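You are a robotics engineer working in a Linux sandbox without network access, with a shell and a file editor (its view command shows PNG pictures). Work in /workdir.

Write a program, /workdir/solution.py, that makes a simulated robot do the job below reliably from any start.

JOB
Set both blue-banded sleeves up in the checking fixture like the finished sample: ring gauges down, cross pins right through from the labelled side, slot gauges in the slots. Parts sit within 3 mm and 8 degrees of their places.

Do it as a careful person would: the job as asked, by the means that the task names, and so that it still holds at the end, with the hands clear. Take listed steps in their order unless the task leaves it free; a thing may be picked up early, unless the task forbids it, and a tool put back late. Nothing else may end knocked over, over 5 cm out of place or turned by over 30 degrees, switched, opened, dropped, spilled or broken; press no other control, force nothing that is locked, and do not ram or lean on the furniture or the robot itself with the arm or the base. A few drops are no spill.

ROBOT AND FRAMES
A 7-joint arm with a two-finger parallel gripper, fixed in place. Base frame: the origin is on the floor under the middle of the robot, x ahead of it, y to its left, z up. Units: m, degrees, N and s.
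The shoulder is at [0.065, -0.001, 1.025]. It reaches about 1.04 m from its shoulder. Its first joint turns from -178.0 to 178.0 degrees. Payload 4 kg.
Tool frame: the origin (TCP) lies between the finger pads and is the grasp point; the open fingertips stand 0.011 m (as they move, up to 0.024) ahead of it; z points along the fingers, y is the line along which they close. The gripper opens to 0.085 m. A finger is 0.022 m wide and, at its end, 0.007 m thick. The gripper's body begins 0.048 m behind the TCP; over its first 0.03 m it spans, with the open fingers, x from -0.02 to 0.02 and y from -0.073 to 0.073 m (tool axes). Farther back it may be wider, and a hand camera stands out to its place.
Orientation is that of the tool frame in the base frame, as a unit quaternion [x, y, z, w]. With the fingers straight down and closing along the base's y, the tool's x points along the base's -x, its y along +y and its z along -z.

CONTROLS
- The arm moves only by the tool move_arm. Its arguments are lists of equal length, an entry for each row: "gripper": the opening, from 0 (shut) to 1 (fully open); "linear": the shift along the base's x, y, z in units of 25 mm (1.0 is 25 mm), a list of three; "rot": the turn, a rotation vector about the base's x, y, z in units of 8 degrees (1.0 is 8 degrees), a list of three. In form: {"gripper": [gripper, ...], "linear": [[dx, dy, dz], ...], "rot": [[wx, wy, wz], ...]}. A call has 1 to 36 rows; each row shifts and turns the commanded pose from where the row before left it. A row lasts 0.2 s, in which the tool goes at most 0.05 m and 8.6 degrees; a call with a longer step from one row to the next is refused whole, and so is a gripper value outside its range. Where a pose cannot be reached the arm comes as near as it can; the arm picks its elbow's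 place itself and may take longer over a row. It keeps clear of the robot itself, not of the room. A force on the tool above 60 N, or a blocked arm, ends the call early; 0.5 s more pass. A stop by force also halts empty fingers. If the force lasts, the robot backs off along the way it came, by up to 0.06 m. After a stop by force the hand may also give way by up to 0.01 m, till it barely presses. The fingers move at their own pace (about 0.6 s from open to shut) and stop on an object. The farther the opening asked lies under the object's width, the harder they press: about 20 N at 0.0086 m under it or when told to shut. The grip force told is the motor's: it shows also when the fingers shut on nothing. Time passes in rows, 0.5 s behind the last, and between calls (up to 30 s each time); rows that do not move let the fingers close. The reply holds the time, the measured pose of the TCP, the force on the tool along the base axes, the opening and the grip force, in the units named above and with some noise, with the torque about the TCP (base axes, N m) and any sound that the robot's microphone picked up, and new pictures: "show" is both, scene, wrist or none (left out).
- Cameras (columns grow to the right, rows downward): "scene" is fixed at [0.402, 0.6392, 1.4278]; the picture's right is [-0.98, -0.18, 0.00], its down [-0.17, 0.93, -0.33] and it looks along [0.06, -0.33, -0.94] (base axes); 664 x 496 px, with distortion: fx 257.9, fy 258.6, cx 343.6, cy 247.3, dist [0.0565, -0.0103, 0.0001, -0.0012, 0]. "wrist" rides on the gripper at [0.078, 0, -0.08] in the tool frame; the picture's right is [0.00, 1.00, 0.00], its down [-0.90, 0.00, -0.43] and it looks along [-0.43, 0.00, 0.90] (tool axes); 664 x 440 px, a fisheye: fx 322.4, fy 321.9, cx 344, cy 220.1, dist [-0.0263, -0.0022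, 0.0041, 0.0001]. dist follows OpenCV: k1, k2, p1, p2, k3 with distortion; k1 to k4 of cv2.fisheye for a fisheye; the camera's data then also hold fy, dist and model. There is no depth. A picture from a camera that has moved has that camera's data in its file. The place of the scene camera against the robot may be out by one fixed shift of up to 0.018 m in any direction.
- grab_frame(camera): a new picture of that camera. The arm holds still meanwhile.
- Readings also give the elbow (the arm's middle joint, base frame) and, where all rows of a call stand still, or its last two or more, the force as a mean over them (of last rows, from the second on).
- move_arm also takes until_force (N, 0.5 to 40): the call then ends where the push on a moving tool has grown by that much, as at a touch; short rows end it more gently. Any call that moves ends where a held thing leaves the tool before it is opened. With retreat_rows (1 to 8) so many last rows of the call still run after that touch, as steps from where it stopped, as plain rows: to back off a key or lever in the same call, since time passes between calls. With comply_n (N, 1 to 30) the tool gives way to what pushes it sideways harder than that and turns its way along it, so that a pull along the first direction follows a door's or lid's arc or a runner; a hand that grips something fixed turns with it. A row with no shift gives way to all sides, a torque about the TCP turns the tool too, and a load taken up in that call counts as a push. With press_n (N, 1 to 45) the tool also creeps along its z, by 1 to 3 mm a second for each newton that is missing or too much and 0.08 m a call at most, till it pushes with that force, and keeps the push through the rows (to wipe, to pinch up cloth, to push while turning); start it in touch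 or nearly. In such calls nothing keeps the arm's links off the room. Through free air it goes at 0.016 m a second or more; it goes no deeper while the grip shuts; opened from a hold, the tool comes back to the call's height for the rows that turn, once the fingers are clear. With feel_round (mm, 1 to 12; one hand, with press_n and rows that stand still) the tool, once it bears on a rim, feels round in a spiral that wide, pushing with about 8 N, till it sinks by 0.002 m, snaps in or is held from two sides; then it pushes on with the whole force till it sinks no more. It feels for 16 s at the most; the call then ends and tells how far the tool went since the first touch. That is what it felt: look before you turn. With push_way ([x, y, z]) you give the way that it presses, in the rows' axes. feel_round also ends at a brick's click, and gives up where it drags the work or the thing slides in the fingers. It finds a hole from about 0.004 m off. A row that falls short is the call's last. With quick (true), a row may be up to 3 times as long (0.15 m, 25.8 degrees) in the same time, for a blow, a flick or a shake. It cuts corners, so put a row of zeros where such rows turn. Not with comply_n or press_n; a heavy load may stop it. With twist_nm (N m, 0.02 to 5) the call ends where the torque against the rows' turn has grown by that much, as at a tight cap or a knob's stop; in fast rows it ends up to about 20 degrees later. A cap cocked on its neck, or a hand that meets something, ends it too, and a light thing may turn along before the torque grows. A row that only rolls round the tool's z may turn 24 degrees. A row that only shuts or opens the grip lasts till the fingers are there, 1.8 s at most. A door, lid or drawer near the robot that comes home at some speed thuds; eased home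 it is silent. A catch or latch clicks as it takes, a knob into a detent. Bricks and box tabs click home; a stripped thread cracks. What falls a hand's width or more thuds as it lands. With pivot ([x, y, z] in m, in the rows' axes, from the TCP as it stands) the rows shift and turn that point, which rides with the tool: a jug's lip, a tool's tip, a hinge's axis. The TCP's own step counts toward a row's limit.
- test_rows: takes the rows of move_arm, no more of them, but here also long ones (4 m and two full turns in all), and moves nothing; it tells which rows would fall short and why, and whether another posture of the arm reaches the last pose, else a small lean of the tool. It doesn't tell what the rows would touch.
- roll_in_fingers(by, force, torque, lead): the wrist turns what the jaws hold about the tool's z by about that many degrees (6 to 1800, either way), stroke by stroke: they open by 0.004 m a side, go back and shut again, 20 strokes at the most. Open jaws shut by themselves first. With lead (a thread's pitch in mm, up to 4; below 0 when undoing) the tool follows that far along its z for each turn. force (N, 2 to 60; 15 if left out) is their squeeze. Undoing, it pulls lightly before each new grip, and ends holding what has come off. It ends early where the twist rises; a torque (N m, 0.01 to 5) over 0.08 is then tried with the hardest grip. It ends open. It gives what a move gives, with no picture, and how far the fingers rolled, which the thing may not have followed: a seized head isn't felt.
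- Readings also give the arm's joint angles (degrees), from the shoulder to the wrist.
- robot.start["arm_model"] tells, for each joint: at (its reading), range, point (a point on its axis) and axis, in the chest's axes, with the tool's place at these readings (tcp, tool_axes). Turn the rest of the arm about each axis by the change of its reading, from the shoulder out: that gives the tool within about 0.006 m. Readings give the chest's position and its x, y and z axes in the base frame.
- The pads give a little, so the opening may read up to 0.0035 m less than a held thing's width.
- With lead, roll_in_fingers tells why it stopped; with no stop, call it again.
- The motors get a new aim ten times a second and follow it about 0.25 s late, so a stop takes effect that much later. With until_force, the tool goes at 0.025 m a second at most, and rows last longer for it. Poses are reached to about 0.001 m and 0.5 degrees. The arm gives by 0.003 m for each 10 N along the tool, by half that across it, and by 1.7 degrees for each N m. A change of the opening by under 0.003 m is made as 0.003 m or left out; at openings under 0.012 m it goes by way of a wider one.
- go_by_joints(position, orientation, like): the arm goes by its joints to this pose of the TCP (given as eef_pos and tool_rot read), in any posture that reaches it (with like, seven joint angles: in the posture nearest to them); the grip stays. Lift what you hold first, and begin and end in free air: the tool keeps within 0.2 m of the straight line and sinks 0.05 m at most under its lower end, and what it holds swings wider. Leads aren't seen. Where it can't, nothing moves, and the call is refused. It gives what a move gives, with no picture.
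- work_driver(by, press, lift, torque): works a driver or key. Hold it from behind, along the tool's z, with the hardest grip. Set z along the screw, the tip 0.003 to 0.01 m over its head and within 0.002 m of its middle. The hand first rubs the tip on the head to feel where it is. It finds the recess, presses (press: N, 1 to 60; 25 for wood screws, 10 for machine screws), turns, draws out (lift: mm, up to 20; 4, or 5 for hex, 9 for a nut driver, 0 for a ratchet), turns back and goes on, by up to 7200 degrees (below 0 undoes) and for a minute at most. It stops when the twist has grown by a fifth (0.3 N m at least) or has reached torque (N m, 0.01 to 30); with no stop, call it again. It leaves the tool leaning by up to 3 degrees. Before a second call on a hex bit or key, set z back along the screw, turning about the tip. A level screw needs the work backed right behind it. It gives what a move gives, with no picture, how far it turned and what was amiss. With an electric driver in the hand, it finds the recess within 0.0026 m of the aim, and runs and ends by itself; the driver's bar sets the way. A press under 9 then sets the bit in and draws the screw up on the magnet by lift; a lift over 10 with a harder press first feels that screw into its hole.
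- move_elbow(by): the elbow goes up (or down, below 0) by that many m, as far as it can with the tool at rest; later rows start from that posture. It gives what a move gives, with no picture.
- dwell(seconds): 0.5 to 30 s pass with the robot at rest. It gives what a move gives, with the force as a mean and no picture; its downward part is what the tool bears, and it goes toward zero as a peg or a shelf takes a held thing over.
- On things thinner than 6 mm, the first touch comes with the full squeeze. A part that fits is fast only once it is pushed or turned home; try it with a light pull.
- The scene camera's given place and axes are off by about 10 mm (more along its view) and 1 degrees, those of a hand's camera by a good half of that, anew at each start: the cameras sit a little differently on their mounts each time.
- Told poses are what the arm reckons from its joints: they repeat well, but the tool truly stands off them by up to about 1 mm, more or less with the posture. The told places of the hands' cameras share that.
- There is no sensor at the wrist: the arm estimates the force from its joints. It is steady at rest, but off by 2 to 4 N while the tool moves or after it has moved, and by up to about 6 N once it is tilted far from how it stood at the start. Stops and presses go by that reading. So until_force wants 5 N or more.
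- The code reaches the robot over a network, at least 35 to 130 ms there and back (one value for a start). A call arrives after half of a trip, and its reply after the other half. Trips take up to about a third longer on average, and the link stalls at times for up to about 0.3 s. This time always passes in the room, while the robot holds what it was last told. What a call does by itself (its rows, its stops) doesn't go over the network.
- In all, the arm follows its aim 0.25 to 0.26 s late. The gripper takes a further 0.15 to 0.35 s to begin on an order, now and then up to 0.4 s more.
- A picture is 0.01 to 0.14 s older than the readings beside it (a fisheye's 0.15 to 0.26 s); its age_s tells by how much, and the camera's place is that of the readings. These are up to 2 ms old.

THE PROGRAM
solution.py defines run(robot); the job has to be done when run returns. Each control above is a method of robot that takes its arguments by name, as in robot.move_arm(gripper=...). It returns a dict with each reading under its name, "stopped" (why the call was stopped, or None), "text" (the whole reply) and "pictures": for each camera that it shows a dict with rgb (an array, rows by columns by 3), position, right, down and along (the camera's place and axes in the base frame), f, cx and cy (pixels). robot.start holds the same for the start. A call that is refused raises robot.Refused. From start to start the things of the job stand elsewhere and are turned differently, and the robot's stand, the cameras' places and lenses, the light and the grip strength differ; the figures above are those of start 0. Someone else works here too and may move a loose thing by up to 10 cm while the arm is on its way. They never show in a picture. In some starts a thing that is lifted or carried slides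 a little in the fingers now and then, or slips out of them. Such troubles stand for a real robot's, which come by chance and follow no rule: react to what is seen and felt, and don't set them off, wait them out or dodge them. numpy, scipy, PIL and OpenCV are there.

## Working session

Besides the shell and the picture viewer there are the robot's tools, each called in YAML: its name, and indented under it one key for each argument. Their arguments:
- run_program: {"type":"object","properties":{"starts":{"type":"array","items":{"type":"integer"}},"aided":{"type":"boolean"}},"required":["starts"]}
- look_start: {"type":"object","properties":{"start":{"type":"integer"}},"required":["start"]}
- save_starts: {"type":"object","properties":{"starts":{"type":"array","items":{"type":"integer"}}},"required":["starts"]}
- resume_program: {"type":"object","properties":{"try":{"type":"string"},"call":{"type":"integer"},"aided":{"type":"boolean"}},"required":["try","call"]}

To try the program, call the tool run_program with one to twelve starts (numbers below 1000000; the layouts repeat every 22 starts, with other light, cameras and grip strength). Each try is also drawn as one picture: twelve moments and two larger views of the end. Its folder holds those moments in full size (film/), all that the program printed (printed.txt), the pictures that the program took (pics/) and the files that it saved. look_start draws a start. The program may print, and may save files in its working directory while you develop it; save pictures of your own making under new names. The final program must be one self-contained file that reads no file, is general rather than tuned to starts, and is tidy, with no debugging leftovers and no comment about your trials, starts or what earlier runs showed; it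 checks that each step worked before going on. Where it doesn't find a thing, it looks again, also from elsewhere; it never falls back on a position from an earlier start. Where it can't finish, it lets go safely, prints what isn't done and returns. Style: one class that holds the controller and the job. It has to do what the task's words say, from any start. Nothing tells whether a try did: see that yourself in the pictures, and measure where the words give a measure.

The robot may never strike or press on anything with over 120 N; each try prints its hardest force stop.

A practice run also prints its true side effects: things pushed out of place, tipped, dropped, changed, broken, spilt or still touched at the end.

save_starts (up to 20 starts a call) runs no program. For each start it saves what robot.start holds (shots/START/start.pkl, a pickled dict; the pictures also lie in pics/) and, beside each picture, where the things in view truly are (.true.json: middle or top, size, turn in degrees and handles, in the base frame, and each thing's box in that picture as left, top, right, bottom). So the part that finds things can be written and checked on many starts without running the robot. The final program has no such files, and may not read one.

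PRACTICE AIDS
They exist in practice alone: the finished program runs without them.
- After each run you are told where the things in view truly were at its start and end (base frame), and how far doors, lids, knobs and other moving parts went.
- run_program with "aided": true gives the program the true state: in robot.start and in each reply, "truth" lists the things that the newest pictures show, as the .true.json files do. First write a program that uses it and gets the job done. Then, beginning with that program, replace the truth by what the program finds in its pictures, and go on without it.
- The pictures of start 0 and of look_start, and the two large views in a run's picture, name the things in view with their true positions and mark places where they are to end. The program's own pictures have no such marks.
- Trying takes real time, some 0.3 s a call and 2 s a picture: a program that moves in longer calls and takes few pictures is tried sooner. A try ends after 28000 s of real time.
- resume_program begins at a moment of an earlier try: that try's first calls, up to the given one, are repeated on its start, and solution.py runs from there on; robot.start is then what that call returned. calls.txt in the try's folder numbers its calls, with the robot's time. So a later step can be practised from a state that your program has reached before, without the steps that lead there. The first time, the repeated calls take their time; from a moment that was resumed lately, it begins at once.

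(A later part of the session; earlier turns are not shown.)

View /workdir/v/a.png

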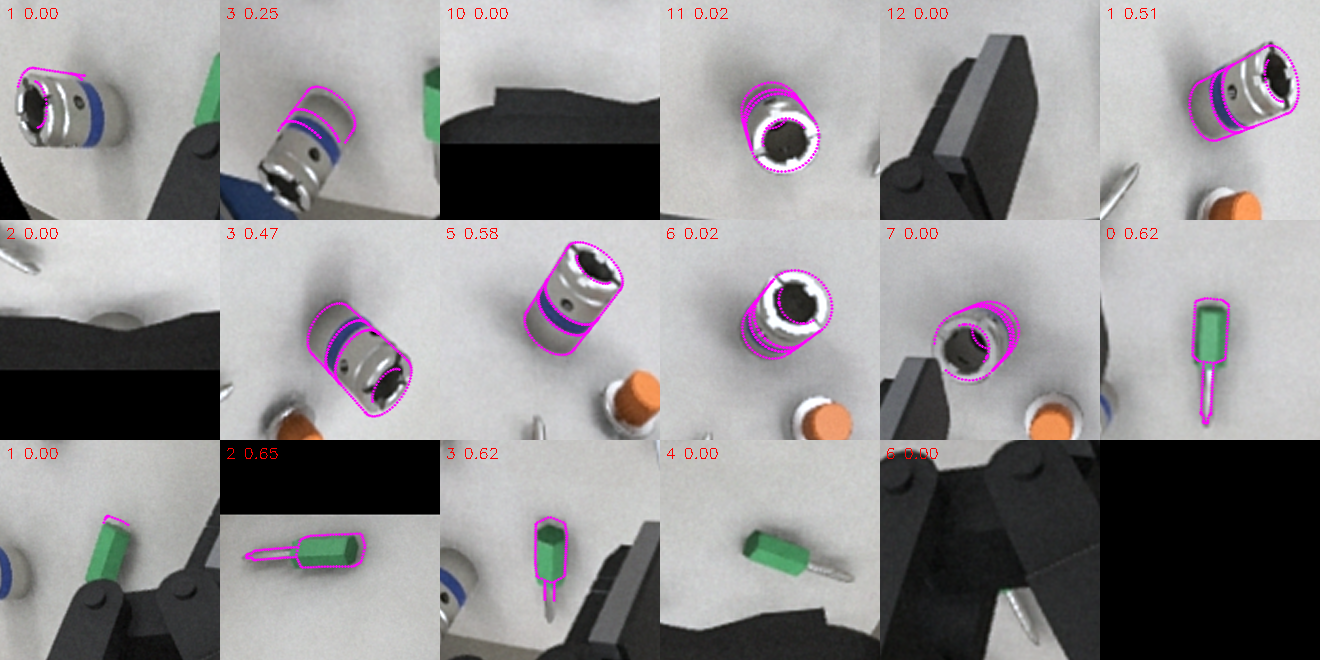

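```bash
cd /workdir; ls; wc -l src/*.py; cat build.sh; cat rec.py; cat src/a_geo.py
```

```text
base.py
build.sh
cal1.pkl
cal2.pkl
cal5.pkl
cal8.pkl
dev.py
mont.py
parts1.pkl
pics
proto.py
rec.py
runs
shots
show.py
solution.py
src
start0
t1.py
t10.py
t11.py
t12.py
t13.py
t14.py
t15.py
t16.py
t17.py
t18.py
t2.py
t3.py
t4.py
t5.py
t6.py
t7.py
t8.py
t9.py
v
vis0.py
x_survey.py
  186 src/a_geo.py
  140 src/b_models.py
  130 src/c_see.py
  121 src/d_find.py
  155 src/e_move.py
   70 src/f_fixture.py
  802 total
#!/bin/bash
cd /workdir; cat src/*.py > solution.py; cat "$@" rec.py >> solution.py


# ---- development trailer
import pickle as _pk, traceback as _tb, builtins as _bi
class _Rec:
    def __init__(s,r): s._r=r; s.start=r.start; s.Refused=r.Refused; s.log=[('start',{},r.start)]
    def __getattr__(s,n):
        f=getattr(s._r,n)
        def g(**kw):
            o=f(**kw); s.log.append((n,kw,o)); return o
        return g
_run=run
def run(robot):
    global dbg
    r=_Rec(robot); f=open('dbg.txt','w')
    def dbg(*a): _bi.print('[%d %.0fs]'%(len(r.log)-1,r.log[-1][2].get('time_s',0)),*a,file=f,flush=True)
    try: _run(r)
    except Exception: _tb.print_exc(); _tb.print_exc(file=f)
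    finally: _pk.dump(r.log,open('log.pkl','wb'))
"""Sets two sleeves up in the checking fixture, each with its ring gauge, cross pin and slot gauge.

Everything is found with the wrist camera, by matching solid models of the parts to its pictures.
Poses are 4 x 4 matrices in the base frame. A part's z is its axis, toward its top or its tip.
"""
from itertools import combinations
from types import SimpleNamespace

import cv2
import numpy as np
from scipy.spatial.transform import Rotation

MM = 1e-3
DEG = np.pi / 180
UP = np.array([0.0, 0.0, 1.0])


# ---------------------------------------------------------------------------------------- geometry

def length(v):
    return np.linalg.norm(v, axis=-1)


def unit(v):
    return v / (length(v)[..., None] + 1e-12)


def wrap(angle, period=360):
    return (angle + period / 2) % period - period / 2


def bearing(v):
    return np.arctan2(v[..., 1], v[..., 0]) / DEG


def angle_between(a, b):
    return np.arccos(np.clip((unit(a) * unit(b)).sum(-1), -1, 1)) / DEG


def shift(vector):
    pose = np.eye(4)
    pose[:3, 3] = vector
    return pose


def turn(vector):
    pose = np.eye(4)
    pose[:3, :3] = cv2.Rodrigues(np.asarray(vector, float))[0]
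    return pose


def yaw(angle):
    return turn([0, 0, angle * DEG])


def pitch(angle):
    return turn([0, angle * DEG, 0])


def swing(a, b):
    """The shortest turn that takes direction a to direction b."""
    return turn(unit(np.cross(a, b) + [1e-9, 0, 0]) * angle_between(a, b) * DEG)


def about(point, rotation):
    return shift(point) @ rotation @ shift(-point)


def inverse(pose):
    return np.linalg.inv(pose)


def place(pose, points):
    return np.asarray(points) @ pose[:3, :3].T + pose[:3, 3]


def gap(a, b):
    """The shift and the rotation vector that lead from pose a to pose b."""
    return np.r_[b[:3, 3] - a[:3, 3], Rotation.from_matrix(b[:3, :3] @ a[:3, :3].T).as_rotvec()]


def nudged(pose, change):
    return shift(change[:3]) @ about(pose[:3, 3], turn(change[3:])) @ pose


def circle(count):
    angles = np.linspace(0, 2 * np.pi, count, endpoint=False)
    return np.c_[np.cos(angles), np.sin(angles)]


def grid(*axes):
    return np.stack(np.meshgrid(*axes, indexing="ij"), -1).reshape(-1, len(axes))


def crossing(eyes, ways, weights, damping=1e-9):
    """The point that lies nearest to all the lines."""
    across = (np.eye(3) - ways[:, :, None] * ways[:, None]) * np.asarray(weights)[:, None, None]
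    return np.linalg.solve(across.sum(0) + damping * np.eye(3), np.einsum("nij,nj->i", across, eyes))


# ------------------------------------------------------------------------------------------ solids

NOTHING, BENCH, STEEL, DARK, ORANGE, GREEN, BLUE, HAND = range(8)


def drum(radius, low, high, paint, bore=0.0, x=0.0):
    return SimpleNamespace(corners=None, radius=radius * MM, bore=bore * MM, at=np.array([x * MM, 0]),
                           z=np.array([low, high]) * MM, paint=paint)


def prism(corners, low, high, paint):
    corners = np.array(corners) * MM
    sides = np.roll(corners, -1, 0) - corners
    normals = unit(sides[:, ::-1] * [1, -1])
    return SimpleNamespace(corners=corners, normals=normals, offsets=(normals * corners).sum(1), bore=0.0,
                           z=np.array([low, high]) * MM, paint=paint)


def box(x, ys, low, high, paint):
    y0, y1 = sorted(ys)
    return prism([(-x, y0), (x, y0), (x, y1), (-x, y1)], low, high, paint)


def through_circle(eyes, ways, radius):
    square = (ways * ways).sum(1) + 1e-12
    middle = -(ways * eyes).sum(1) / square
    half = middle ** 2 - ((eyes * eyes).sum(-1) - radius ** 2) / square
    half = np.where(half > 0, np.sqrt(np.abs(half)), np.nan)
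    return middle - half, middle + half


def pierce(solid, eyes, ways):
    """How far each ray runs to the solid, and the face it meets: 0 an end, -1 the bore, above 0 a side."""
    ends = (solid.z - eyes[..., 2:]) / (ways[:, 2:] + 1e-12)
    if solid.corners is None:
        (near, far), side = through_circle(eyes[..., :2] - solid.at, ways[:, :2], solid.radius), 1
    else:
        slope = ways[:, :2] @ solid.normals.T + 1e-12
        hits = (solid.offsets - eyes[..., :2] @ solid.normals.T) / slope
        entries = np.where(slope < 0, hits, -np.inf)
        near, far, side = entries.max(1), np.where(slope > 0, hits, np.inf).min(1), 1 + entries.argmax(1)
    face = np.where(near > ends.min(1), side, 0)
    near, far = np.maximum(near, ends.min(1)), np.minimum(far, ends.max(1))
    if solid.bore:
        first, last = through_circle(eyes[..., :2] - solid.at, ways[:, :2], solid.bore)
        hollow = (first < near) & (near < last)
        near, face = np.where(hollow, last, near), np.where(hollow, -1, face)
    return np.where((near < far) & (near > 0), near, np.inf), face


def cast(bodies, eyes, ways):
    """Depth, paint and face of the first of the (pose, solids) bodies that each ray meets."""
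    depth, paint, face = np.full(len(ways), np.inf), np.zeros(len(ways), int), np.zeros(len(ways), int)
    for pose, solids in bodies:
        own_eyes, own_ways = (eyes - pose[:3, 3]) @ pose[:3, :3], ways @ pose[:3, :3]
        for solid in solids:
            reach, met = pierce(solid, own_eyes, own_ways)
            first = reach < depth - 1e-6
            depth[first], face[first] = reach[first], met[first]
            paint[first] = np.where((met[first] < 0) & (solid.paint == BLUE), STEEL, solid.paint)
    return depth, paint, face


def outlines(solids, eye, spacing):
    """Points and tangents on every line of the solids that may show as an edge from the eye."""
    points, tangents, lines = [], [], []
    for solid in solids:
        if solid.corners is None:
            for radius in filter(None, (solid.radius, solid.bore)):
                ring = circle(int(2 * np.pi * radius / spacing) + 4)
                for z in solid.z:
                    points.append(np.c_[solid.at + radius * ring, np.full(len(ring), z)])
                    tangents.append(np.c_[-ring[:, 1], ring[:, 0], np.zeros(len(ring))])
            out = eye[:2] - solid.at
            grazing = bearing(out) * DEG + np.arccos(min(1, solid.radius / length(out))) * np.array([1, -1])
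            uprights = solid.at + solid.radius * np.c_[np.cos(grazing), np.sin(grazing)]
        else:
            uprights = solid.corners
            lines += [(np.r_[a, z], np.r_[b, z]) for a, b in zip(uprights, np.roll(uprights, -1, 0)) for z in solid.z]
        lines += [(np.r_[foot, solid.z[0]], np.r_[foot, solid.z[1]]) for foot in uprights]
    for a, b in lines:
        count = int(length(b - a) / spacing) + 1
        points.append(a + (b - a) * ((np.arange(count) + 0.5) / count)[:, None])
        tangents.append(np.tile(unit(b - a), (count, 1)))
    return np.concatenate(points), np.concatenate(tangents)
```

```bash
cd /workdir; cat src/b_models.py src/c_see.py
```

```text
FIXTURE, SAMPLE, SLEEVE, RING, PIN, GAUGE = "fixture", "sample", "sleeve", "ring gauge", "cross pin", "slot gauge"
PLATE_TOP, POST_TOP, POST_OFFSET = 16 * MM, 66 * MM, 50 * MM
SLEEVE_TOP, SLEEVE_RADIUS, HOLE_HEIGHT = 58 * MM, 17 * MM, 37 * MM
SHAPES = {
    FIXTURE: [box(94.6, (-34.6, 34.6), 0, 15.4, STEEL)]
    + [drum(*post, STEEL, x=x) for x in (-50, 50) for post in ((10.5, 15.4, 63.3), (8.3, 63.3, 65.8))],
    SLEEVE: [drum(17, 0.5, 19.8, STEEL, 10.9), drum(17, 19.8, 29.6, BLUE, 10.9), drum(17, 29.6, 57, STEEL, 10.9)],
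    RING: [drum(27.6, 0.5, 17.3, DARK, 17.6)],
    PIN: [prism(9.8 * circle(6), -17, 17, GREEN), drum(3, 17, 55, STEEL), drum(1.3, 55, 61, STEEL)],
    GAUGE: [drum(10, 0, 7, STEEL), drum(16.8, 7, 10.8, STEEL), drum(11.7, 10.8, 29.3, ORANGE),
            drum(10.8, 29.3, 30.7, ORANGE)],
    SAMPLE: [drum(36, 0, 16, STEEL), drum(28, 16, 34, DARK), drum(17, 34, 46, BLUE), drum(17, 46, 78, STEEL),
             drum(11.7, 78, 97.5, ORANGE)],
}
# paint: what a part is known by; mark: where that lies along its axis; size: how far it spreads from there.
PARTS = {
    SLEEVE: SimpleNamespace(paint=BLUE, mark=25 * MM, size=18 * MM),
    RING: SimpleNamespace(paint=DARK, mark=9 * MM, size=29 * MM),
    PIN: SimpleNamespace(paint=GREEN, mark=0, size=20 * MM),
    GAUGE: SimpleNamespace(paint=ORANGE, mark=21 * MM, size=16 * MM),
    SAMPLE: SimpleNamespace(paint=ORANGE, mark=88 * MM, size=16 * MM),
}
PIN_REST = 8.66 * MM
UPPER_ARM, FOREARM, WRIST_TO_TCP, FULL_OPENING = 0.4208, 0.3144, 0.3095, 0.085
CELL = 4 * MM


def mark_of(thing):
    return place(thing.pose, PARTS[thing.kind].mark * UP)


def lying(heading):
    """The turn of a part that lies with its axis along a heading."""
    return yaw(heading) @ pitch(90) @ yaw(90)


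def fingertip(width):
    """How far the fingertips stand ahead of the TCP at an opening."""
    return (24 - 13 * (width / 0.085) ** 2) * MM


def hand_shape(width):
    half, tip = width / MM / 2, fingertip(width) / MM
    solids = [box(38, (-45, 45), -120, -56, HAND)]
    for side in (1, -1):
        solids += [box(11, (side * half, side * (half + 7.5)), tip - 37.5, tip, HAND),
                   box(9, (side * (half + 7.5), side * (half + 16)), tip - 40, tip - 10, HAND),
                   box(21, (side * (0.65 * half - 1), side * (half + 50)), tip - 90, tip - 41, HAND)]
    return solids


def hand_hull(width):
    """Points on the outside of the hand: fingers, knuckles, palm, camera, housing and wrist."""
    half, tip = width / MM / 2, fingertip(width) / MM
    both = (-1, 1)
    return MM * np.concatenate([
        grid((-11, 0, 11), np.outer(both, (half + 2, half + 8)).ravel(), [tip]),
        grid((-10, 10), np.multiply(both, half + 17), [tip - 14]),
        grid((-14, 14), np.multiply(both, half + 30), [tip - 42]),
        grid((-20, 0, 20), (-70, -35, 0, 35, 70), [-52]),
        grid((55, 85, 112), (-45, 0, 45), (-62, -110)),
        grid((-85, -60), (-38, 0, 38), (-105, -160)),
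        *(np.c_[radius * circle(8), np.full(8, z)] for radius, z in ((40, -68), (48, -130), (48, -200)))])


def grip_turn(heading, tilt=0):
    """Fingers down and the camera's side toward the heading; a tilt swings the fingers to that side."""
    return yaw(heading) @ turn([np.pi, 0, 0]) @ pitch(tilt)


# ---------------------------------------------------------------------------------------- pictures

def project(lens, points):
    """Pixels of points in the frame of a fisheye camera."""
    out = length(points[..., :2]) + 1e-12
    angle = np.arctan2(out, points[..., 2])
    return points[..., :2] * (angle * np.polyval(lens.bend, angle ** 2) / out)[..., None] * lens.focus + lens.centre


def unproject(lens, pixels):
    flat = (pixels - lens.centre) / lens.focus
    angle = length(flat)
    for _ in range(6):
        angle = length(flat) / np.polyval(lens.bend, angle ** 2)
    return np.concatenate([unit(flat) * np.sin(angle)[..., None], np.cos(angle)[..., None]], -1)


def within(view, pixels):
    size = np.array(view.paints.shape[::-1])
    return ((pixels > 4) & (pixels < size - 5)).all(-1) & (length(pixels - view.lens.centre) < 1.02 * view.lens.focus[0])


def pick(image, pixels, how=cv2.INTER_CUBIC):
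    """The image's values at any array of pixels."""
    flat = pixels.reshape(-1, 2).astype(np.float32)
    padded = np.pad(flat, ((0, 1024 - len(flat) % 1024), (0, 0))).reshape(-1, 1024, 2)
    values = cv2.remap(image, padded, None, how, borderMode=cv2.BORDER_REPLICATE)
    return values.reshape(-1, *image.shape[2:])[:len(flat)].reshape(*pixels.shape[:-1], *image.shape[2:])


def bench_colour(rgb):
    """The commonest of the bright, pale colours."""
    pixels = rgb[::4, ::4].reshape(-1, 3)
    pale = pixels[pixels.min(1) > 0.7 * pixels.max(1) + 5]
    return np.median(pale[pale.mean(1) >= 0.8 * np.percentile(pale.mean(1), 85)], 0)


def label_paints(balanced):
    hue, saturation, value = cv2.split(cv2.cvtColor(cv2.GaussianBlur(balanced, (0, 0), 0.7), cv2.COLOR_RGB2HSV))
    coloured = saturation * value > 0.09
    return np.select(
        [coloured & (saturation > 0.38) & (hue > 13) & (hue < 33),
         coloured & (saturation > 0.22) & (hue > 118) & (hue < 160),
         coloured & (saturation > 0.25) & (hue > 219) & (hue < 240),
         value < 0.58,
         (saturation > 0.04) & (saturation < 0.25) & (hue > 185) & (hue < 270),
         (saturation < 0.12) & (value < 1.25)],
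        [ORANGE, GREEN, BLUE, DARK, STEEL, BENCH], NOTHING).astype(np.uint8)


def blobs(view, paint):
    """The outlines of the patches of one paint, as arrays of pixels."""
    found, _ = cv2.findContours((view.paints == paint).astype(np.uint8), cv2.RETR_LIST, cv2.CHAIN_APPROX_NONE)
    return [outline[:, 0].astype(float) for outline in found if cv2.contourArea(outline, True) < -5]


def widen(heights, margin):
    size = 2 * round(margin / CELL) + 1
    return cv2.dilate(heights, cv2.getStructuringElement(cv2.MORPH_ELLIPSE, (size, size)))


def on_the_level(thing):
    """How far a thing that stands on the bench may be off: only along the bench and about the upright."""
    return np.array([10 * MM, 10 * MM, 0, 0, 0, 10 * DEG * (thing.kind in (FIXTURE, PIN))])


def anyhow(_):
    return np.array([5 * MM] * 3 + [10 * DEG] * 3)


# How the picture's colour changes on passing onto a paint.
CUES = np.zeros((8, 3))
CUES[[DARK, ORANGE, GREEN, BLUE]] = [(-0.33, -0.33, -0.33), (0.7, 0, -0.7), (-0.6, 1, -0.4), (-0.6, -0.3, 0.9)]


def visible_edges(pose, solids, others, eye, spacing):
    """Points of a body that show as edges, with the direction across each edge and the colour step there."""
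    points, tangents = outlines(solids, place(inverse(pose), eye), spacing)
    sights = place(pose, points) - eye
    far = length(sights)
    across = np.cross(tangents @ pose[:3, :3].T, unit(sights))
    shows = length(across) > 0.15
    across = unit(across)
    either_side = [unit(sights + side * 0.12 * MM * across) for side in (-1, 1)]
    depth, paint, face = (x.reshape(2, -1) for x in cast([(pose, solids)], eye, np.concatenate(either_side)))
    depth = np.minimum(depth, 9)
    crease = (face[0] != face[1]) & (len(solids[0].z) and solids[0].corners is not None) & (paint[0] == STEEL)
    shows &= (depth.max(0) > far - MM) & ((paint[0] != paint[1]) | (abs(depth[0] - depth[1]) > 4 * MM) | crease)
    for side in (-1, 1):
        shows[shows] = cast(others, eye, unit(sights + side * 1.2 * MM * across)[shows])[0] > far[shows] - MM
    return points[shows], sights[shows], across[shows], (CUES[paint[1]] - CUES[paint[0]])[shows]


def find_edges(view, camera, pose, solids, others, reach):
    """Looks for a body's edges within some pixels of where they should be. Each find is a plane through the eye."""
    spacing = 3 * length(pose[:3, 3] - camera[:3, 3]) / view.lens.focus[0]
    points, sights, across, cues = visible_edges(pose, solids, others, camera[:3, 3], min(spacing, 2 * MM))
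    pixels = project(view.lens, sights @ camera[:3, :3])
    normals = unit(project(view.lens, (sights + 1e-5 * across) @ camera[:3, :3]) - pixels)
    points, pixels, normals, cues = (x[within(view, pixels)] for x in (points, pixels, normals, cues))
    tangents, steps = normals[:, ::-1] * [-1, 1], np.arange(-reach - 1, reach + 1.1, 0.5)
    profiles = sum(pick(view.image, (pixels + k * tangents)[:, None] + steps[:, None] * normals[:, None])
                   for k in (-1, 0, 1)) / 3
    slopes = profiles[:, 2:] - profiles[:, :-2]
    cued = cues.any(1)
    strength = np.where(cued[:, None], np.einsum("nsc,nc->ns", slopes, cues), abs(slopes.mean(2)))
    before, here, after, steps = strength[:, :-2], strength[:, 1:-1], strength[:, 2:], steps[2:-2]
    peaks = np.where((here >= before) & (here > after), here, 0)
    best = np.arange(len(peaks)), (np.sqrt(np.maximum(peaks, 0)) * np.exp(-(steps / reach) ** 2)).argmax(1)
    offsets = steps[best[1]] + 0.25 * (before - after)[best] / np.minimum((before - 2 * here + after)[best], -1e-6)
    offsets = np.clip(offsets, -reach, reach)
    found = pixels + offsets[:, None] * normals
    planes = unit(np.cross(unproject(view.lens, found + tangents / 2), unproject(view.lens, found - tangents / 2)))
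    weights = np.clip(peaks[best] / 0.06, 0, 1) * (peaks[best] > 0.01)
    return SimpleNamespace(points=points, planes=planes * view.lens.focus[0], weights=weights * np.where(cued, 1, 0.6),
                           support=weights * np.exp(-offsets ** 2 / 2), pixels=pixels, found=found)


class Mishap(Exception):
    """A step went wrong; the job goes on from whatever is then seen."""


class Job:
    def __init__(self, robot):
        self.robot = robot
        self.read(robot.start)
        camera = robot.start["pictures"]["wrist"]
        axes = Rotation.from_matrix(np.array([camera["right"], camera["down"], camera["along"]]).T).as_matrix()
        self.mount = inverse(self.tool) @ np.block([[axes, np.c_[camera["position"]]], [0, 0, 0, 1]])
        self.shoulder = np.add(robot.start["chest position"], [robot.start["arm_model"]["point"][0][0], 0, 0])
        self.aim = self.tool
        self.opening = FULL_OPENING
        self.held = None
        self.bench = None
        self.fixture = None
        self.clutter = None
        self.things = []
        self.views = []

    def read(self, reply):
        self.reply = reply
        self.tool = shift(reply["eef_pos"]) @ turn(Rotation.from_quat(reply["tool_rot"]).as_rotvec())
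        self.width = reply["gripper_width"]
        return reply

    def new_view(self):
        camera = self.reply["pictures"]["wrist"]
        lens = SimpleNamespace(focus=np.array([camera["f"], camera["fy"]]), centre=np.array([camera["cx"], camera["cy"]]),
                               bend=np.r_[camera["dist"][::-1], 1])
        rgb = camera["rgb"].astype(np.float32)
        image = rgb / bench_colour(rgb)
        view = SimpleNamespace(lens=lens, image=image, paints=label_paints(image), tool=self.tool,
                               hand=(self.tool, hand_shape(self.width)))
        self.views.append(view)
        return view

    def surroundings(self, thing, view, pose=None):
        """The bodies that may hide a thing in a view."""
        pose = thing.pose if pose is None else pose
        return [view.hand] + [(other.pose, SHAPES[other.kind]) for other in self.things
                              if other is not thing and length(other.pose[:3, 3] - pose[:3, 3]) < 0.17]

    def fit(self, things, views, spread, reaches=(6, 4, 3, 2), axes=np.eye(3), calibrate=False):
        """Moves things till their edges lie on those in the views.

        spread(thing) tells how far each may be off along and about the axes. A calibration also
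        adjusts the camera's mount and the bench's height.
        """
        frame = np.kron(np.eye(2), axes)
        spreads = np.concatenate([np.array([8 * MM] * 3 + [1.5 * DEG] * 3 + [10 * MM]) * calibrate]
                                 + [spread(thing) for thing in things])
        stiffness, moved = (spreads + 1e-8) ** -2, np.zeros(len(spreads))
        for reach in reaches:
            finds = [(7 + 6 * i, thing, view, find_edges(view, view.tool @ self.mount, thing.pose, SHAPES[thing.kind],
                                                         self.surroundings(thing, view), reach))
                     for i, thing in enumerate(things) for view in views
                     if length(thing.pose[:3, 3] - view.tool[:3, 3]) < 0.45]
            for _ in range(5):
                normal, pull = np.diag(stiffness), stiffness * moved
                for first, thing, view, edges in finds:
                    camera, points = view.tool @ self.mount, place(thing.pose, edges.points)
                    sights = points - camera[:3, 3]
                    planes = edges.planes @ camera[:3, :3].T / length(sights)[:, None]
                    misses = (planes * sights).sum(1)
                    slopes = np.c_[-planes @ view.tool[:3, :3], np.cross(planes, sights) @ view.tool[:3, :3], planes[:, 2],
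                                   np.c_[planes, np.cross(points - thing.pose[:3, 3], planes)] @ frame]
                    weights = 0.3 * edges.weights / (1 + (misses / (0.3 * reach)) ** 2)
                    unknowns = np.r_[:7, first:first + 6]
                    normal[np.ix_(unknowns, unknowns)] += slopes.T @ (slopes * weights[:, None])
                    pull[unknowns] += slopes.T @ (weights * misses)
                change = -np.linalg.solve(normal, pull)
                moved += change
                if calibrate:
                    self.mount, self.bench = nudged(self.mount, change[:6]), self.bench + change[6]
                for thing, own in zip(things, change[7:].reshape(-1, 6)):
                    thing.pose = shift(change[6] * UP) @ nudged(thing.pose, frame @ own)
        for thing in things:
            support = np.concatenate([[]] + [edges.support for _, other, _, edges in finds if other is thing])
            thing.support = support.sum() / (len(support) + 10)
```

```bash
cd /workdir; cat src/d_find.py src/e_move.py src/f_fixture.py
```

```text
    def sightlines(self, thing, views):
        """Rays round a part's mark from every view: whether each shows the part's paint, and what else it meets."""
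        part, centre = PARTS[thing.kind], mark_of(thing)
        disc = grid(*[np.linspace(-1, 1, 26)] * 2, [0])
        disc = 1.4 * part.size * disc[length(disc) < 1]
        rays = [np.zeros((0, 10))]
        for number, view in enumerate(views):
            camera = view.tool @ self.mount
            eye = camera[:3, 3]
            ways = unit(centre - eye + place(swing(UP, centre - eye), disc))
            pixels = project(view.lens, ways @ camera[:3, :3])
            if length(centre - eye) < 0.5 and within(view, pixels).mean() > 0.5:
                free, met, _ = cast(self.surroundings(thing, view), eye, ways)
                excused = met != NOTHING if part.paint == DARK else met == part.paint
                shown = pick(view.paints, pixels, cv2.INTER_NEAREST) == part.paint
                rays.append(np.c_[np.tile(np.r_[number, eye], (len(ways), 1)), ways, free, shown, excused][within(view, pixels)])
        rays = np.concatenate(rays)
        return SimpleNamespace(view=rays[:, 0], eyes=rays[:, 1:4], ways=rays[:, 4:7], free=rays[:, 7],
                               shown=rays[:, 8] > 0, excused=rays[:, 9] > 0)

    def overlap(self, kind, pose, rays, presumed=0):
        """How well a part's paint covers what the rays show (0 to 1), and a shift that would centre it better.

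        With little paint in sight the answer tends to the presumed one.
        """
        depth, paint, _ = cast([(pose, SHAPES[kind])], rays.eyes, rays.ways)
        due = (paint == PARTS[kind].paint) & (depth <= rays.free)
        shown = rays.shown & (due | ~rays.excused)
        offsets, ways, weights = [np.zeros(3)], [UP], [0]
        for number in np.unique(rays.view):
            a, b = due & (rays.view == number), shown & (rays.view == number)
            if a.any() and b.any():
                offsets.append((rays.ways[b].mean(0) - rays.ways[a].mean(0)) * depth[a].mean())
                ways.append(unit(rays.ways[a].mean(0)))
                weights.append(min(a.sum(), b.sum()))
        likeness = ((due & shown).sum() + 25 * presumed) / ((due | shown).sum() + 25)
        return likeness, crossing(np.array(offsets), np.array(ways), weights, 3)

    def likeness(self, thing, views, presumed=0):
        return self.overlap(thing.kind, thing.pose, self.sightlines(thing, views), presumed)[0]

    def spots(self, kind, views, any_way):
        """Points where a part's mark may be: patches of its paint and size, at its resting height or seen twice."""
        part, sights = PARTS[kind], []
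        for view in views:
            camera = view.tool @ self.mount
            patches = [unproject(view.lens, outline) @ camera[:3, :3].T for outline in blobs(view, part.paint)]
            sights.append([(camera[:3, 3], unit(ways.mean(0)), length(ways - ways.mean(0)).max()) for ways in patches])
        if any_way:
            groups = [(a, b) for first, second in combinations(sights, 2) for a in first for b in second
                      if a[1] @ b[1] < np.cos(10 * DEG)]
        else:
            groups = [(sight,) for of_view in sights for sight in of_view]
        points = []
        for group in groups:
            eyes, ways, spreads = map(np.array, zip(*group))
            rest = self.bench + (PIN_REST if kind == PIN else part.mark)
            point = crossing(eyes, ways, [1, 1]) if any_way else eyes[0] + ways[0] * (rest - eyes[0, 2]) / ways[0, 2]
            far = ((point - eyes) * ways).sum(1)
            sizes, miss = far * spreads / part.size, length(eyes + far[:, None] * ways - point).sum()
            if (-0.01 < point[2] - self.bench < 0.11 and miss < 0.7 * part.size and far.max() < 0.5
                    and 0.55 < sizes.min() and sizes.max() < 1.3):
                points.append((miss + 0.02 * far.mean(), point))
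        distinct = []
        for _, point in sorted(points, key=lambda entry: entry[0]):
            if all(length(point - other) > 0.7 * part.size for other in distinct):
                distinct.append(point)
        return distinct

    def recognise(self, kind, point, views, any_way):
        """The part whose mark lies near a point, in the pose that explains the views best; None if none does."""
        turns = [lying(heading) for heading in range(0, 180, 15)] if kind == PIN else [np.eye(4)]
        if any_way:
            turns += [lying(heading) @ turn([slope * DEG, 0, 0]) for slope in (0, 25, 55)
                      for heading in range(0, 360 if slope else 180, 20 if slope < 50 else 45)]
        to_foot = shift(-PARTS[kind].mark * UP)
        rays = self.sightlines(SimpleNamespace(kind=kind, pose=shift(point) @ to_foot), views)
        trials = []
        for rotation in turns:
            pose = shift(point) @ rotation @ to_foot
            for _ in range(3):
                likeness, better = self.overlap(kind, pose, rays)
                pose = shift(better * [1, 1, any_way]) @ pose
            trials.append((likeness, pose))
        trials.sort(key=lambda trial: -trial[0])
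        poses = [pose for likeness, pose in trials[:4 if any_way else 1] if likeness > 0.25]
        if kind == PIN or (any_way and kind != RING):
            poses += [pose @ inverse(to_foot) @ pitch(180) @ to_foot for pose in poses]
        things = [SimpleNamespace(kind=kind, pose=pose) for pose in poses]
        for thing in things:
            self.fit([thing], views, anyhow if any_way else on_the_level, (6, 4, 3, 2))
            thing.likeness = self.likeness(thing, views)
            thing.score = thing.likeness + thing.support
        return max(things, key=lambda thing: thing.score, default=None)

    def sleeve_turn(self, sleeve, views):
        """The angle about a sleeve's axis at which its four holes and slots lie, and how clearly they show."""
        angles = np.arange(0, 360, 1.5)
        outward = np.c_[circle(len(angles)), np.zeros(len(angles))]
        holes, slots = np.zeros((2, 2, len(angles)))
        for view in views:
            camera = inverse(sleeve.pose) @ view.tool @ self.mount
            eye, others = camera[:3, 3], [(inverse(sleeve.pose) @ pose, solids) for pose, solids in self.surroundings(sleeve, view)]

            def greys(radii, heights):
                points = np.array([radius * outward + height * UP for radius in radii for height in heights]) * MM - eye
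                pixels = project(view.lens, points @ camera[:3, :3])
                middle = points.mean(0)
                clear = within(view, pixels).all(0) & (cast(others, eye, unit(middle))[0] > length(middle) + MM)
                return np.log(np.maximum(pick(view.image, pixels).mean(2), 0) + 0.15).mean(0), clear / length(middle) ** 2, unit(middle)

            (hole, weight, sight), (wall, _, _) = greys([17], (35.5, 37, 38.5)), greys([17], (31.5, 42.5))
            weight *= np.clip(-(sight * outward).sum(1) - 0.15, 0, 1)
            dark = sum(np.roll(wall - hole, k) for k in range(-6, 7)) / 13
            holes += dark * weight, weight
            top, weight, sight = greys((12.7, 13.5, 14.3, 15.1), [58])
            weight *= np.clip(-sight[:, 2] - 0.3, 0, 1)
            edge = abs(np.roll(top, 1) - np.roll(top, -1))
            slots += np.sqrt(np.roll(edge, 7) * np.roll(edge, -7)) * weight, weight
        return [total.reshape(4, -1).sum(0) / (weight.reshape(4, -1).sum(0) + 3) for total, weight in (holes, slots)]

    # -------------------------------------------------------------------------------------- moving

    def follow(self, poses, **options):
        """Runs the tool through poses, a row for each. Tells whether it got to the last."""
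        for first in range(0, len(poses), 36):
            batch = poses[first:first + 36]
            rows = np.array([gap(a, b) for a, b in zip([self.aim] + batch, batch)])
            reply = self.read(self.robot.move_arm(
                gripper=[self.opening / FULL_OPENING] * len(rows), linear=(rows[:, :3] / 0.025).tolist(),
                rot=(rows[:, 3:] / (8 * DEG)).tolist(), **options))
            # Rows count from the commanded pose, which the arm follows with some play.
            lag = gap(batch[-1], self.tool)
            cut_short = bool(reply["stopped"]) or length(lag[:3]) > 10 * MM
            self.aim = self.tool if cut_short or length(lag[:3]) > 1.5 * MM else nudged(batch[-1], 0.6 * lag)
            if self.held:
                self.held.pose = self.tool @ self.held.grip
                if self.width < self.held.width - 5 * MM:
                    raise Mishap(f"the {self.held.kind} slipped out of the fingers")
            if cut_short:
                dbg("stopped", reply["stopped"], lag[:3] / MM)
                return False
        return True

    def glide(self, goal, step=0.015, **options):
        """Moves the tool straight to a pose."""
        way = gap(self.aim, goal)
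        count = int(max(length(way[:3]) / step, length(way[3:]) / (4 * DEG))) + 1
        return self.follow([nudged(self.aim, way * (row + 1) / count) for row in range(count)], **options)

    def settle(self, goal):
        for _ in range(3):
            if length(goal[:3, 3] - self.tool[:3, 3]) > 0.5 * MM:
                self.follow([goal] * 2)

    def set_fingers(self, width):
        self.opening = min(width, FULL_OPENING)
        self.follow([self.aim] * 3)

    def look(self):
        self.follow([self.aim] * 2, show="wrist")
        return self.new_view()

    def lean_and_heading(self, tool):
        lean = swing(-UP, tool[:3, 2])
        return gap(np.eye(4), lean)[3:], bearing(lean[:3, :3].T @ tool[:3, 0])

    def crossing_poses(self, goal):
        """Poses on a level way from the tool to over a goal, turning the way round that the wrist allows."""
        (lean, heading), (last_lean, last_heading) = self.lean_and_heading(self.aim), self.lean_and_heading(goal)
        outward, last_outward = bearing(self.aim[:3, 3] - self.shoulder), bearing(goal[:3, 3] - self.shoulder)
        wrist = self.reply["joint angles"][6]
        twist = wrist + wrap(heading - outward - wrist)
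        last_twist = twist + wrap(last_heading - last_outward - twist)
        if abs(last_twist) > 185:
            last_twist = wrap(last_twist)
        swivel = wrap(last_outward - outward) + last_twist - twist
        across = (goal[:3, 3] - self.aim[:3, 3]) * [1, 1, 0]
        count = int(max(length(across) / (0.025 if self.held else 0.04), (abs(swivel) + length(last_lean - lean) / DEG) / 7)) + 1
        return np.array([shift(self.aim[:3, 3] + share * across) @ turn(lean + share * (last_lean - lean))
                         @ grip_turn(heading + share * swivel) for share in np.arange(count + 1) / count])

    def travel(self, goal):
        """Goes up, across and down to a pose, high enough for the hand and its load to clear everything."""
        poses = self.crossing_poses(goal)
        level = max(self.aim[2, 3], goal[2, 3])
        if self.bench is not None:
            points = hand_hull(max(self.width, self.opening))
            if self.held:
                points = np.r_[points, place(self.held.grip, outlines(SHAPES[self.held.kind], UP, 8 * MM)[0])]
            depth = self.depths(poses, points, self.relief(self.held, 16 * MM)).max()
            level = max(level, min(self.aim[2, 3] + depth + 0.025, self.bench + 0.24))
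        poses[:, 2, 3] = level
        rise, sink = (int(np.ceil((level - end[2, 3]) / 0.02 - 0.05)) for end in (self.aim, goal))
        path = ([shift(UP * (level - self.aim[2, 3]) * (row + 1) / rise) @ self.aim for row in range(rise)] + list(poses[1:])
                + [shift(UP * (level - goal[2, 3]) * row / sink) @ goal for row in reversed(range(sink))])
        if not self.follow(path):
            raise Mishap("the arm was stopped on its way")

    # ------------------------------------------------------------------------------------ planning

    def strain(self, tools):
        """How awkward tool poses are for the arm; above 100 where it can't take them."""
        fingers = tools[..., :3, 2]
        wrist = tools[..., :3, 3] - WRIST_TO_TCP * fingers - self.shoulder
        span, ahead = length(wrist), unit(wrist)
        opening = np.arccos(np.clip((FOREARM ** 2 + span ** 2 - UPPER_ARM ** 2) / (2 * FOREARM * span), -1, 1))
        forearm = ahead * np.cos(opening)[..., None] - unit(UP - ahead * ahead[..., 2:]) * np.sin(opening)[..., None]
        bend, lean = angle_between(forearm, fingers), angle_between(fingers, -UP)
        twist = abs(wrap(bearing(tools[..., :3, 1]) + 90 - bearing(wrist)))
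        return (np.interp(span, (0.27, 0.33, 0.69, 0.72, 0.725), (200, 0, 0, 6, 200))
                + np.interp(bend, (0, 22, 98, 110, 114), (8, 0, 0, 6, 200))
                + np.interp(twist, (0, 130, 180), (0, 1, 4)) + np.interp(lean, (0, 30, 60, 65), (0, 2, 8, 200)))

    def carve(self, views):
        """Lowers the map of unknown clutter wherever the views look through to the bare bench."""
        if self.clutter is None:
            self.corner = self.fixture.pose[:2, 3] - 0.7
            self.clutter = np.full((350, 350), 0.16, np.float32)
        cells = self.corner + grid(*map(np.arange, self.clutter.shape)) * CELL
        for view in views:
            pale = cv2.erode(np.isin(view.paints, (BENCH, STEEL)).astype(np.uint8), np.ones((5, 5)))
            _, patches, stats, _ = cv2.connectedComponentsWithStats(pale)
            bare = (stats[patches, cv2.CC_STAT_AREA] > 0.06 * pale.size) * pale
            camera = view.tool @ self.mount
            near = np.flatnonzero(length(cells - camera[:2, 3]) < 1.7 * (camera[2, 3] - self.bench))
            for height in (0, 0.01, 0.02, 0.035, 0.05, 0.07, 0.09, 0.12):
                near = near[self.clutter.flat[near] > height]
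                pixels = project(view.lens, place(inverse(camera), np.c_[cells[near], np.full(len(near), self.bench + height)]))
                self.clutter.flat[near[within(view, pixels) & (pick(bare, pixels, cv2.INTER_NEAREST) > 0)]] = height

    def relief(self, without, margin):
        """Heights over the bench of all but one thing, widened by a margin."""
        if self.clutter is None:
            return None
        known, explained = np.zeros_like(self.clutter), np.zeros_like(self.clutter)
        for thing in self.things:
            half = 26 if thing is self.fixture else 17
            cells = grid(*[np.arange(-half, half + 1)] * 2) + ((thing.pose[:2, 3] - self.corner) / CELL).astype(int)
            cells = np.clip(cells, 0, len(known) - 1)
            above = np.c_[self.corner + cells * CELL, np.full(len(cells), self.bench + 1)]
            heights = np.maximum(1 - cast([(thing.pose, SHAPES[thing.kind])], above, np.tile(-UP, (len(cells), 1)))[0], 0)
            for layer in [explained] * (thing is not self.held) + [known] * (thing is not without):
                np.maximum.at(layer, tuple(cells.T), heights)
        on_bench = cv2.fillConvexPoly(np.zeros_like(known), cv2.convexHull(cv2.findNonZero(np.uint8(self.clutter == 0))), 1)
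        unknown = self.clutter * on_bench * (self.clutter > widen(explained + 0.02 * (explained > 0), 16 * MM))
        return widen(np.maximum(known, unknown), margin)

    def depths(self, tools, points, relief):
        """How deep points of the hand lie in the relief at each tool pose; below 0 where they are clear."""
        where = points @ np.swapaxes(tools[..., :3, :3], -1, -2) + tools[..., None, :3, 3]
        if relief is None:
            return self.bench + 0.1 - where[..., 2]
        cells = np.clip(np.rint((where[..., :2] - self.corner) / CELL).astype(int), 0, len(relief) - 1)
        return self.bench + relief[cells[..., 0], cells[..., 1]] - where[..., 2]

    def cost(self, tools, width, without=None):
        """How poor tool poses are, for the arm's reach and for the room round the hand."""
        points, total = hand_hull(width), self.strain(tools)
        for margin, weight in ((0, 0.8), (4 * MM, 0.3), (12 * MM, 0.06)):
            depth = self.depths(tools, points, self.relief(without, margin)) / MM
            total += weight * np.minimum(depth, 40).max(-1, initial=0)
        lowest = (points @ tools[..., 2, :3, None])[..., 0].min(-1) + tools[..., 2, 3]
        return total + 200 * (lowest < self.bench + MM)

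    def look_at(self, target, heading, tilt, distance):
        """Takes a picture of a point, from as near to the given side as the arm and the room allow."""
        changes = grid(np.arange(-60, 61, 15), np.arange(-10, 41, 10), (0, 0.03, 0.06, 0.1))
        tools = np.array([shift(target) @ grip_turn(heading + more_heading, tilt + more_tilt)
                          @ shift(-place(self.mount, (distance + farther) * UP))
                          for more_heading, more_tilt, farther in changes])
        costs = self.cost(shift(-0.03 * UP) @ tools, FULL_OPENING) + abs(changes) @ (0.1, 0.3, 100)
        self.opening = 0 if self.held else FULL_OPENING
        self.travel(tools[costs.argmin()])
        return self.look()

    # --------------------------------------------------------------------------------- the fixture

    def spot_plate(self, view, benches):
        """The pose at which a steel rectangle of the plate's size, with bare bench round it, fits a view best."""
        camera, best, step = view.tool @ self.mount, (1.3, None), 0.01
        for heading in range(0, 180, 4):
            ways = place(yaw(heading), grid(*[np.arange(-130, 130) * step] * 2, [-1]))
            pixels = project(view.lens, ways @ camera[:3, :3])
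            paints = (pick(view.paints, pixels, cv2.INTER_NEAREST) * within(view, pixels)).reshape(260, 260)
            steel, bare = np.float32(paints == STEEL) + 0.5 * np.float32(paints > STEEL), np.float32(paints == BENCH)
            for bench in benches:
                depth = camera[2, 3] - bench - PLATE_TOP
                inner, outer = (np.rint(np.array(size) / depth / step).astype(int) for size in ((0.07, 0.19), (0.1, 0.22)))
                rim = cv2.blur(bare, outer) * outer.prod() - cv2.blur(bare, inner) * inner.prod()
                scores = cv2.blur(steel, inner) + rim / (outer.prod() - inner.prod())
                if scores.max() > best[0]:
                    best = scores.max(), shift(camera[:3, 3] + depth * ways[scores.argmax()] - PLATE_TOP * UP) @ yaw(heading)
        dbg("plate", best[0])
        return best[1]

    def find_fixture(self):
        """Looks along the bench, to both sides of where the arm starts, till the fixture shows."""
        ahead, height = bearing(self.tool[:3, 3] - self.shoulder), self.shoulder[2]
        for radius in (0.55, 0.42, 0.68):
            for heading in sorted(range(-60, 121, 30), key=lambda heading: abs(heading - (ahead + 30) / 2)):
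                self.travel(shift(self.shoulder) @ yaw(heading) @ shift([radius, 0, 0]) @ grip_turn(0, 22))
                view = self.look()
                pose = self.spot_plate(view, height - np.arange(0.16, 0.42, 0.015))
                if pose is not None:
                    fixture = SimpleNamespace(kind=FIXTURE, pose=pose)
                    self.fit([fixture], [view], lambda _: np.array([0.02, 0.02, 0.02, 0, 0, 0.2]), (8, 6, 4, 3, 2))
                    dbg("fixture", fixture.support, fixture.pose[:3, 3] / MM)
                    if fixture.support > 0.55:
                        self.fixture, self.bench = fixture, fixture.pose[2, 3]
                        self.things.append(fixture)
                        return
        raise Mishap("the fixture was not found")

    def lettering(self, side, views):
        """How strongly print shows on one long side of the plate."""
        strip = grid(np.arange(-44, 44, 0.5), [35 * side], np.arange(5, 11.1, 1.5)) * MM
        contrasts = [0]
        for view in views:
            camera = view.tool @ self.mount
            sights = place(self.fixture.pose, strip) - camera[:3, 3]
            pixels = project(view.lens, sights @ camera[:3, :3])
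            facing = -side * unit(sights.mean(0)) @ self.fixture.pose[:3, 1]
            hidden = cast([view.hand], camera[:3, 3], unit(sights))[0] < length(sights)
            if facing > 0.25 and within(view, pixels).all() and not hidden.any():
                grey = pick(view.image, pixels).mean(1).reshape(-1, 5)
                contrasts.append((grey - cv2.blur(grey, (1, 21))).std() / grey.mean())
        return max(contrasts)

    def get_bearings(self):
        """Finds the fixture and its labelled side, and calibrates the camera on it."""
        self.find_fixture()
        fixture = self.fixture
        if fixture.pose[:3, 1] @ (fixture.pose[:3, 3] - self.shoulder) < 0:
            fixture.pose = fixture.pose @ yaw(180)
        first, outward = len(self.views) - 1, bearing(fixture.pose[:3, 1])
        for y, heading, tilt in ((-0.07, 0, 45), (0, 80, 10), (0.04, 0, -10), (0, -80, 10), (0, -40, 45)):
            self.look_at(place(fixture.pose, [0, y, 0.03]), outward + heading, tilt, 0.22)
            self.fit([fixture], self.views[first:], on_the_level, (14, 10, 7, 5, 3), calibrate=True)
            dbg("cal", self.mount[:3, 3] / MM, self.bench / MM, fixture.support)
        front, back = (self.lettering(side, self.views[first:]) for side in (-1, 1))
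        dbg("label", front, back)
        if back > front:
            fixture.pose = fixture.pose @ yaw(180)
        self.carve(self.views[first:])
```

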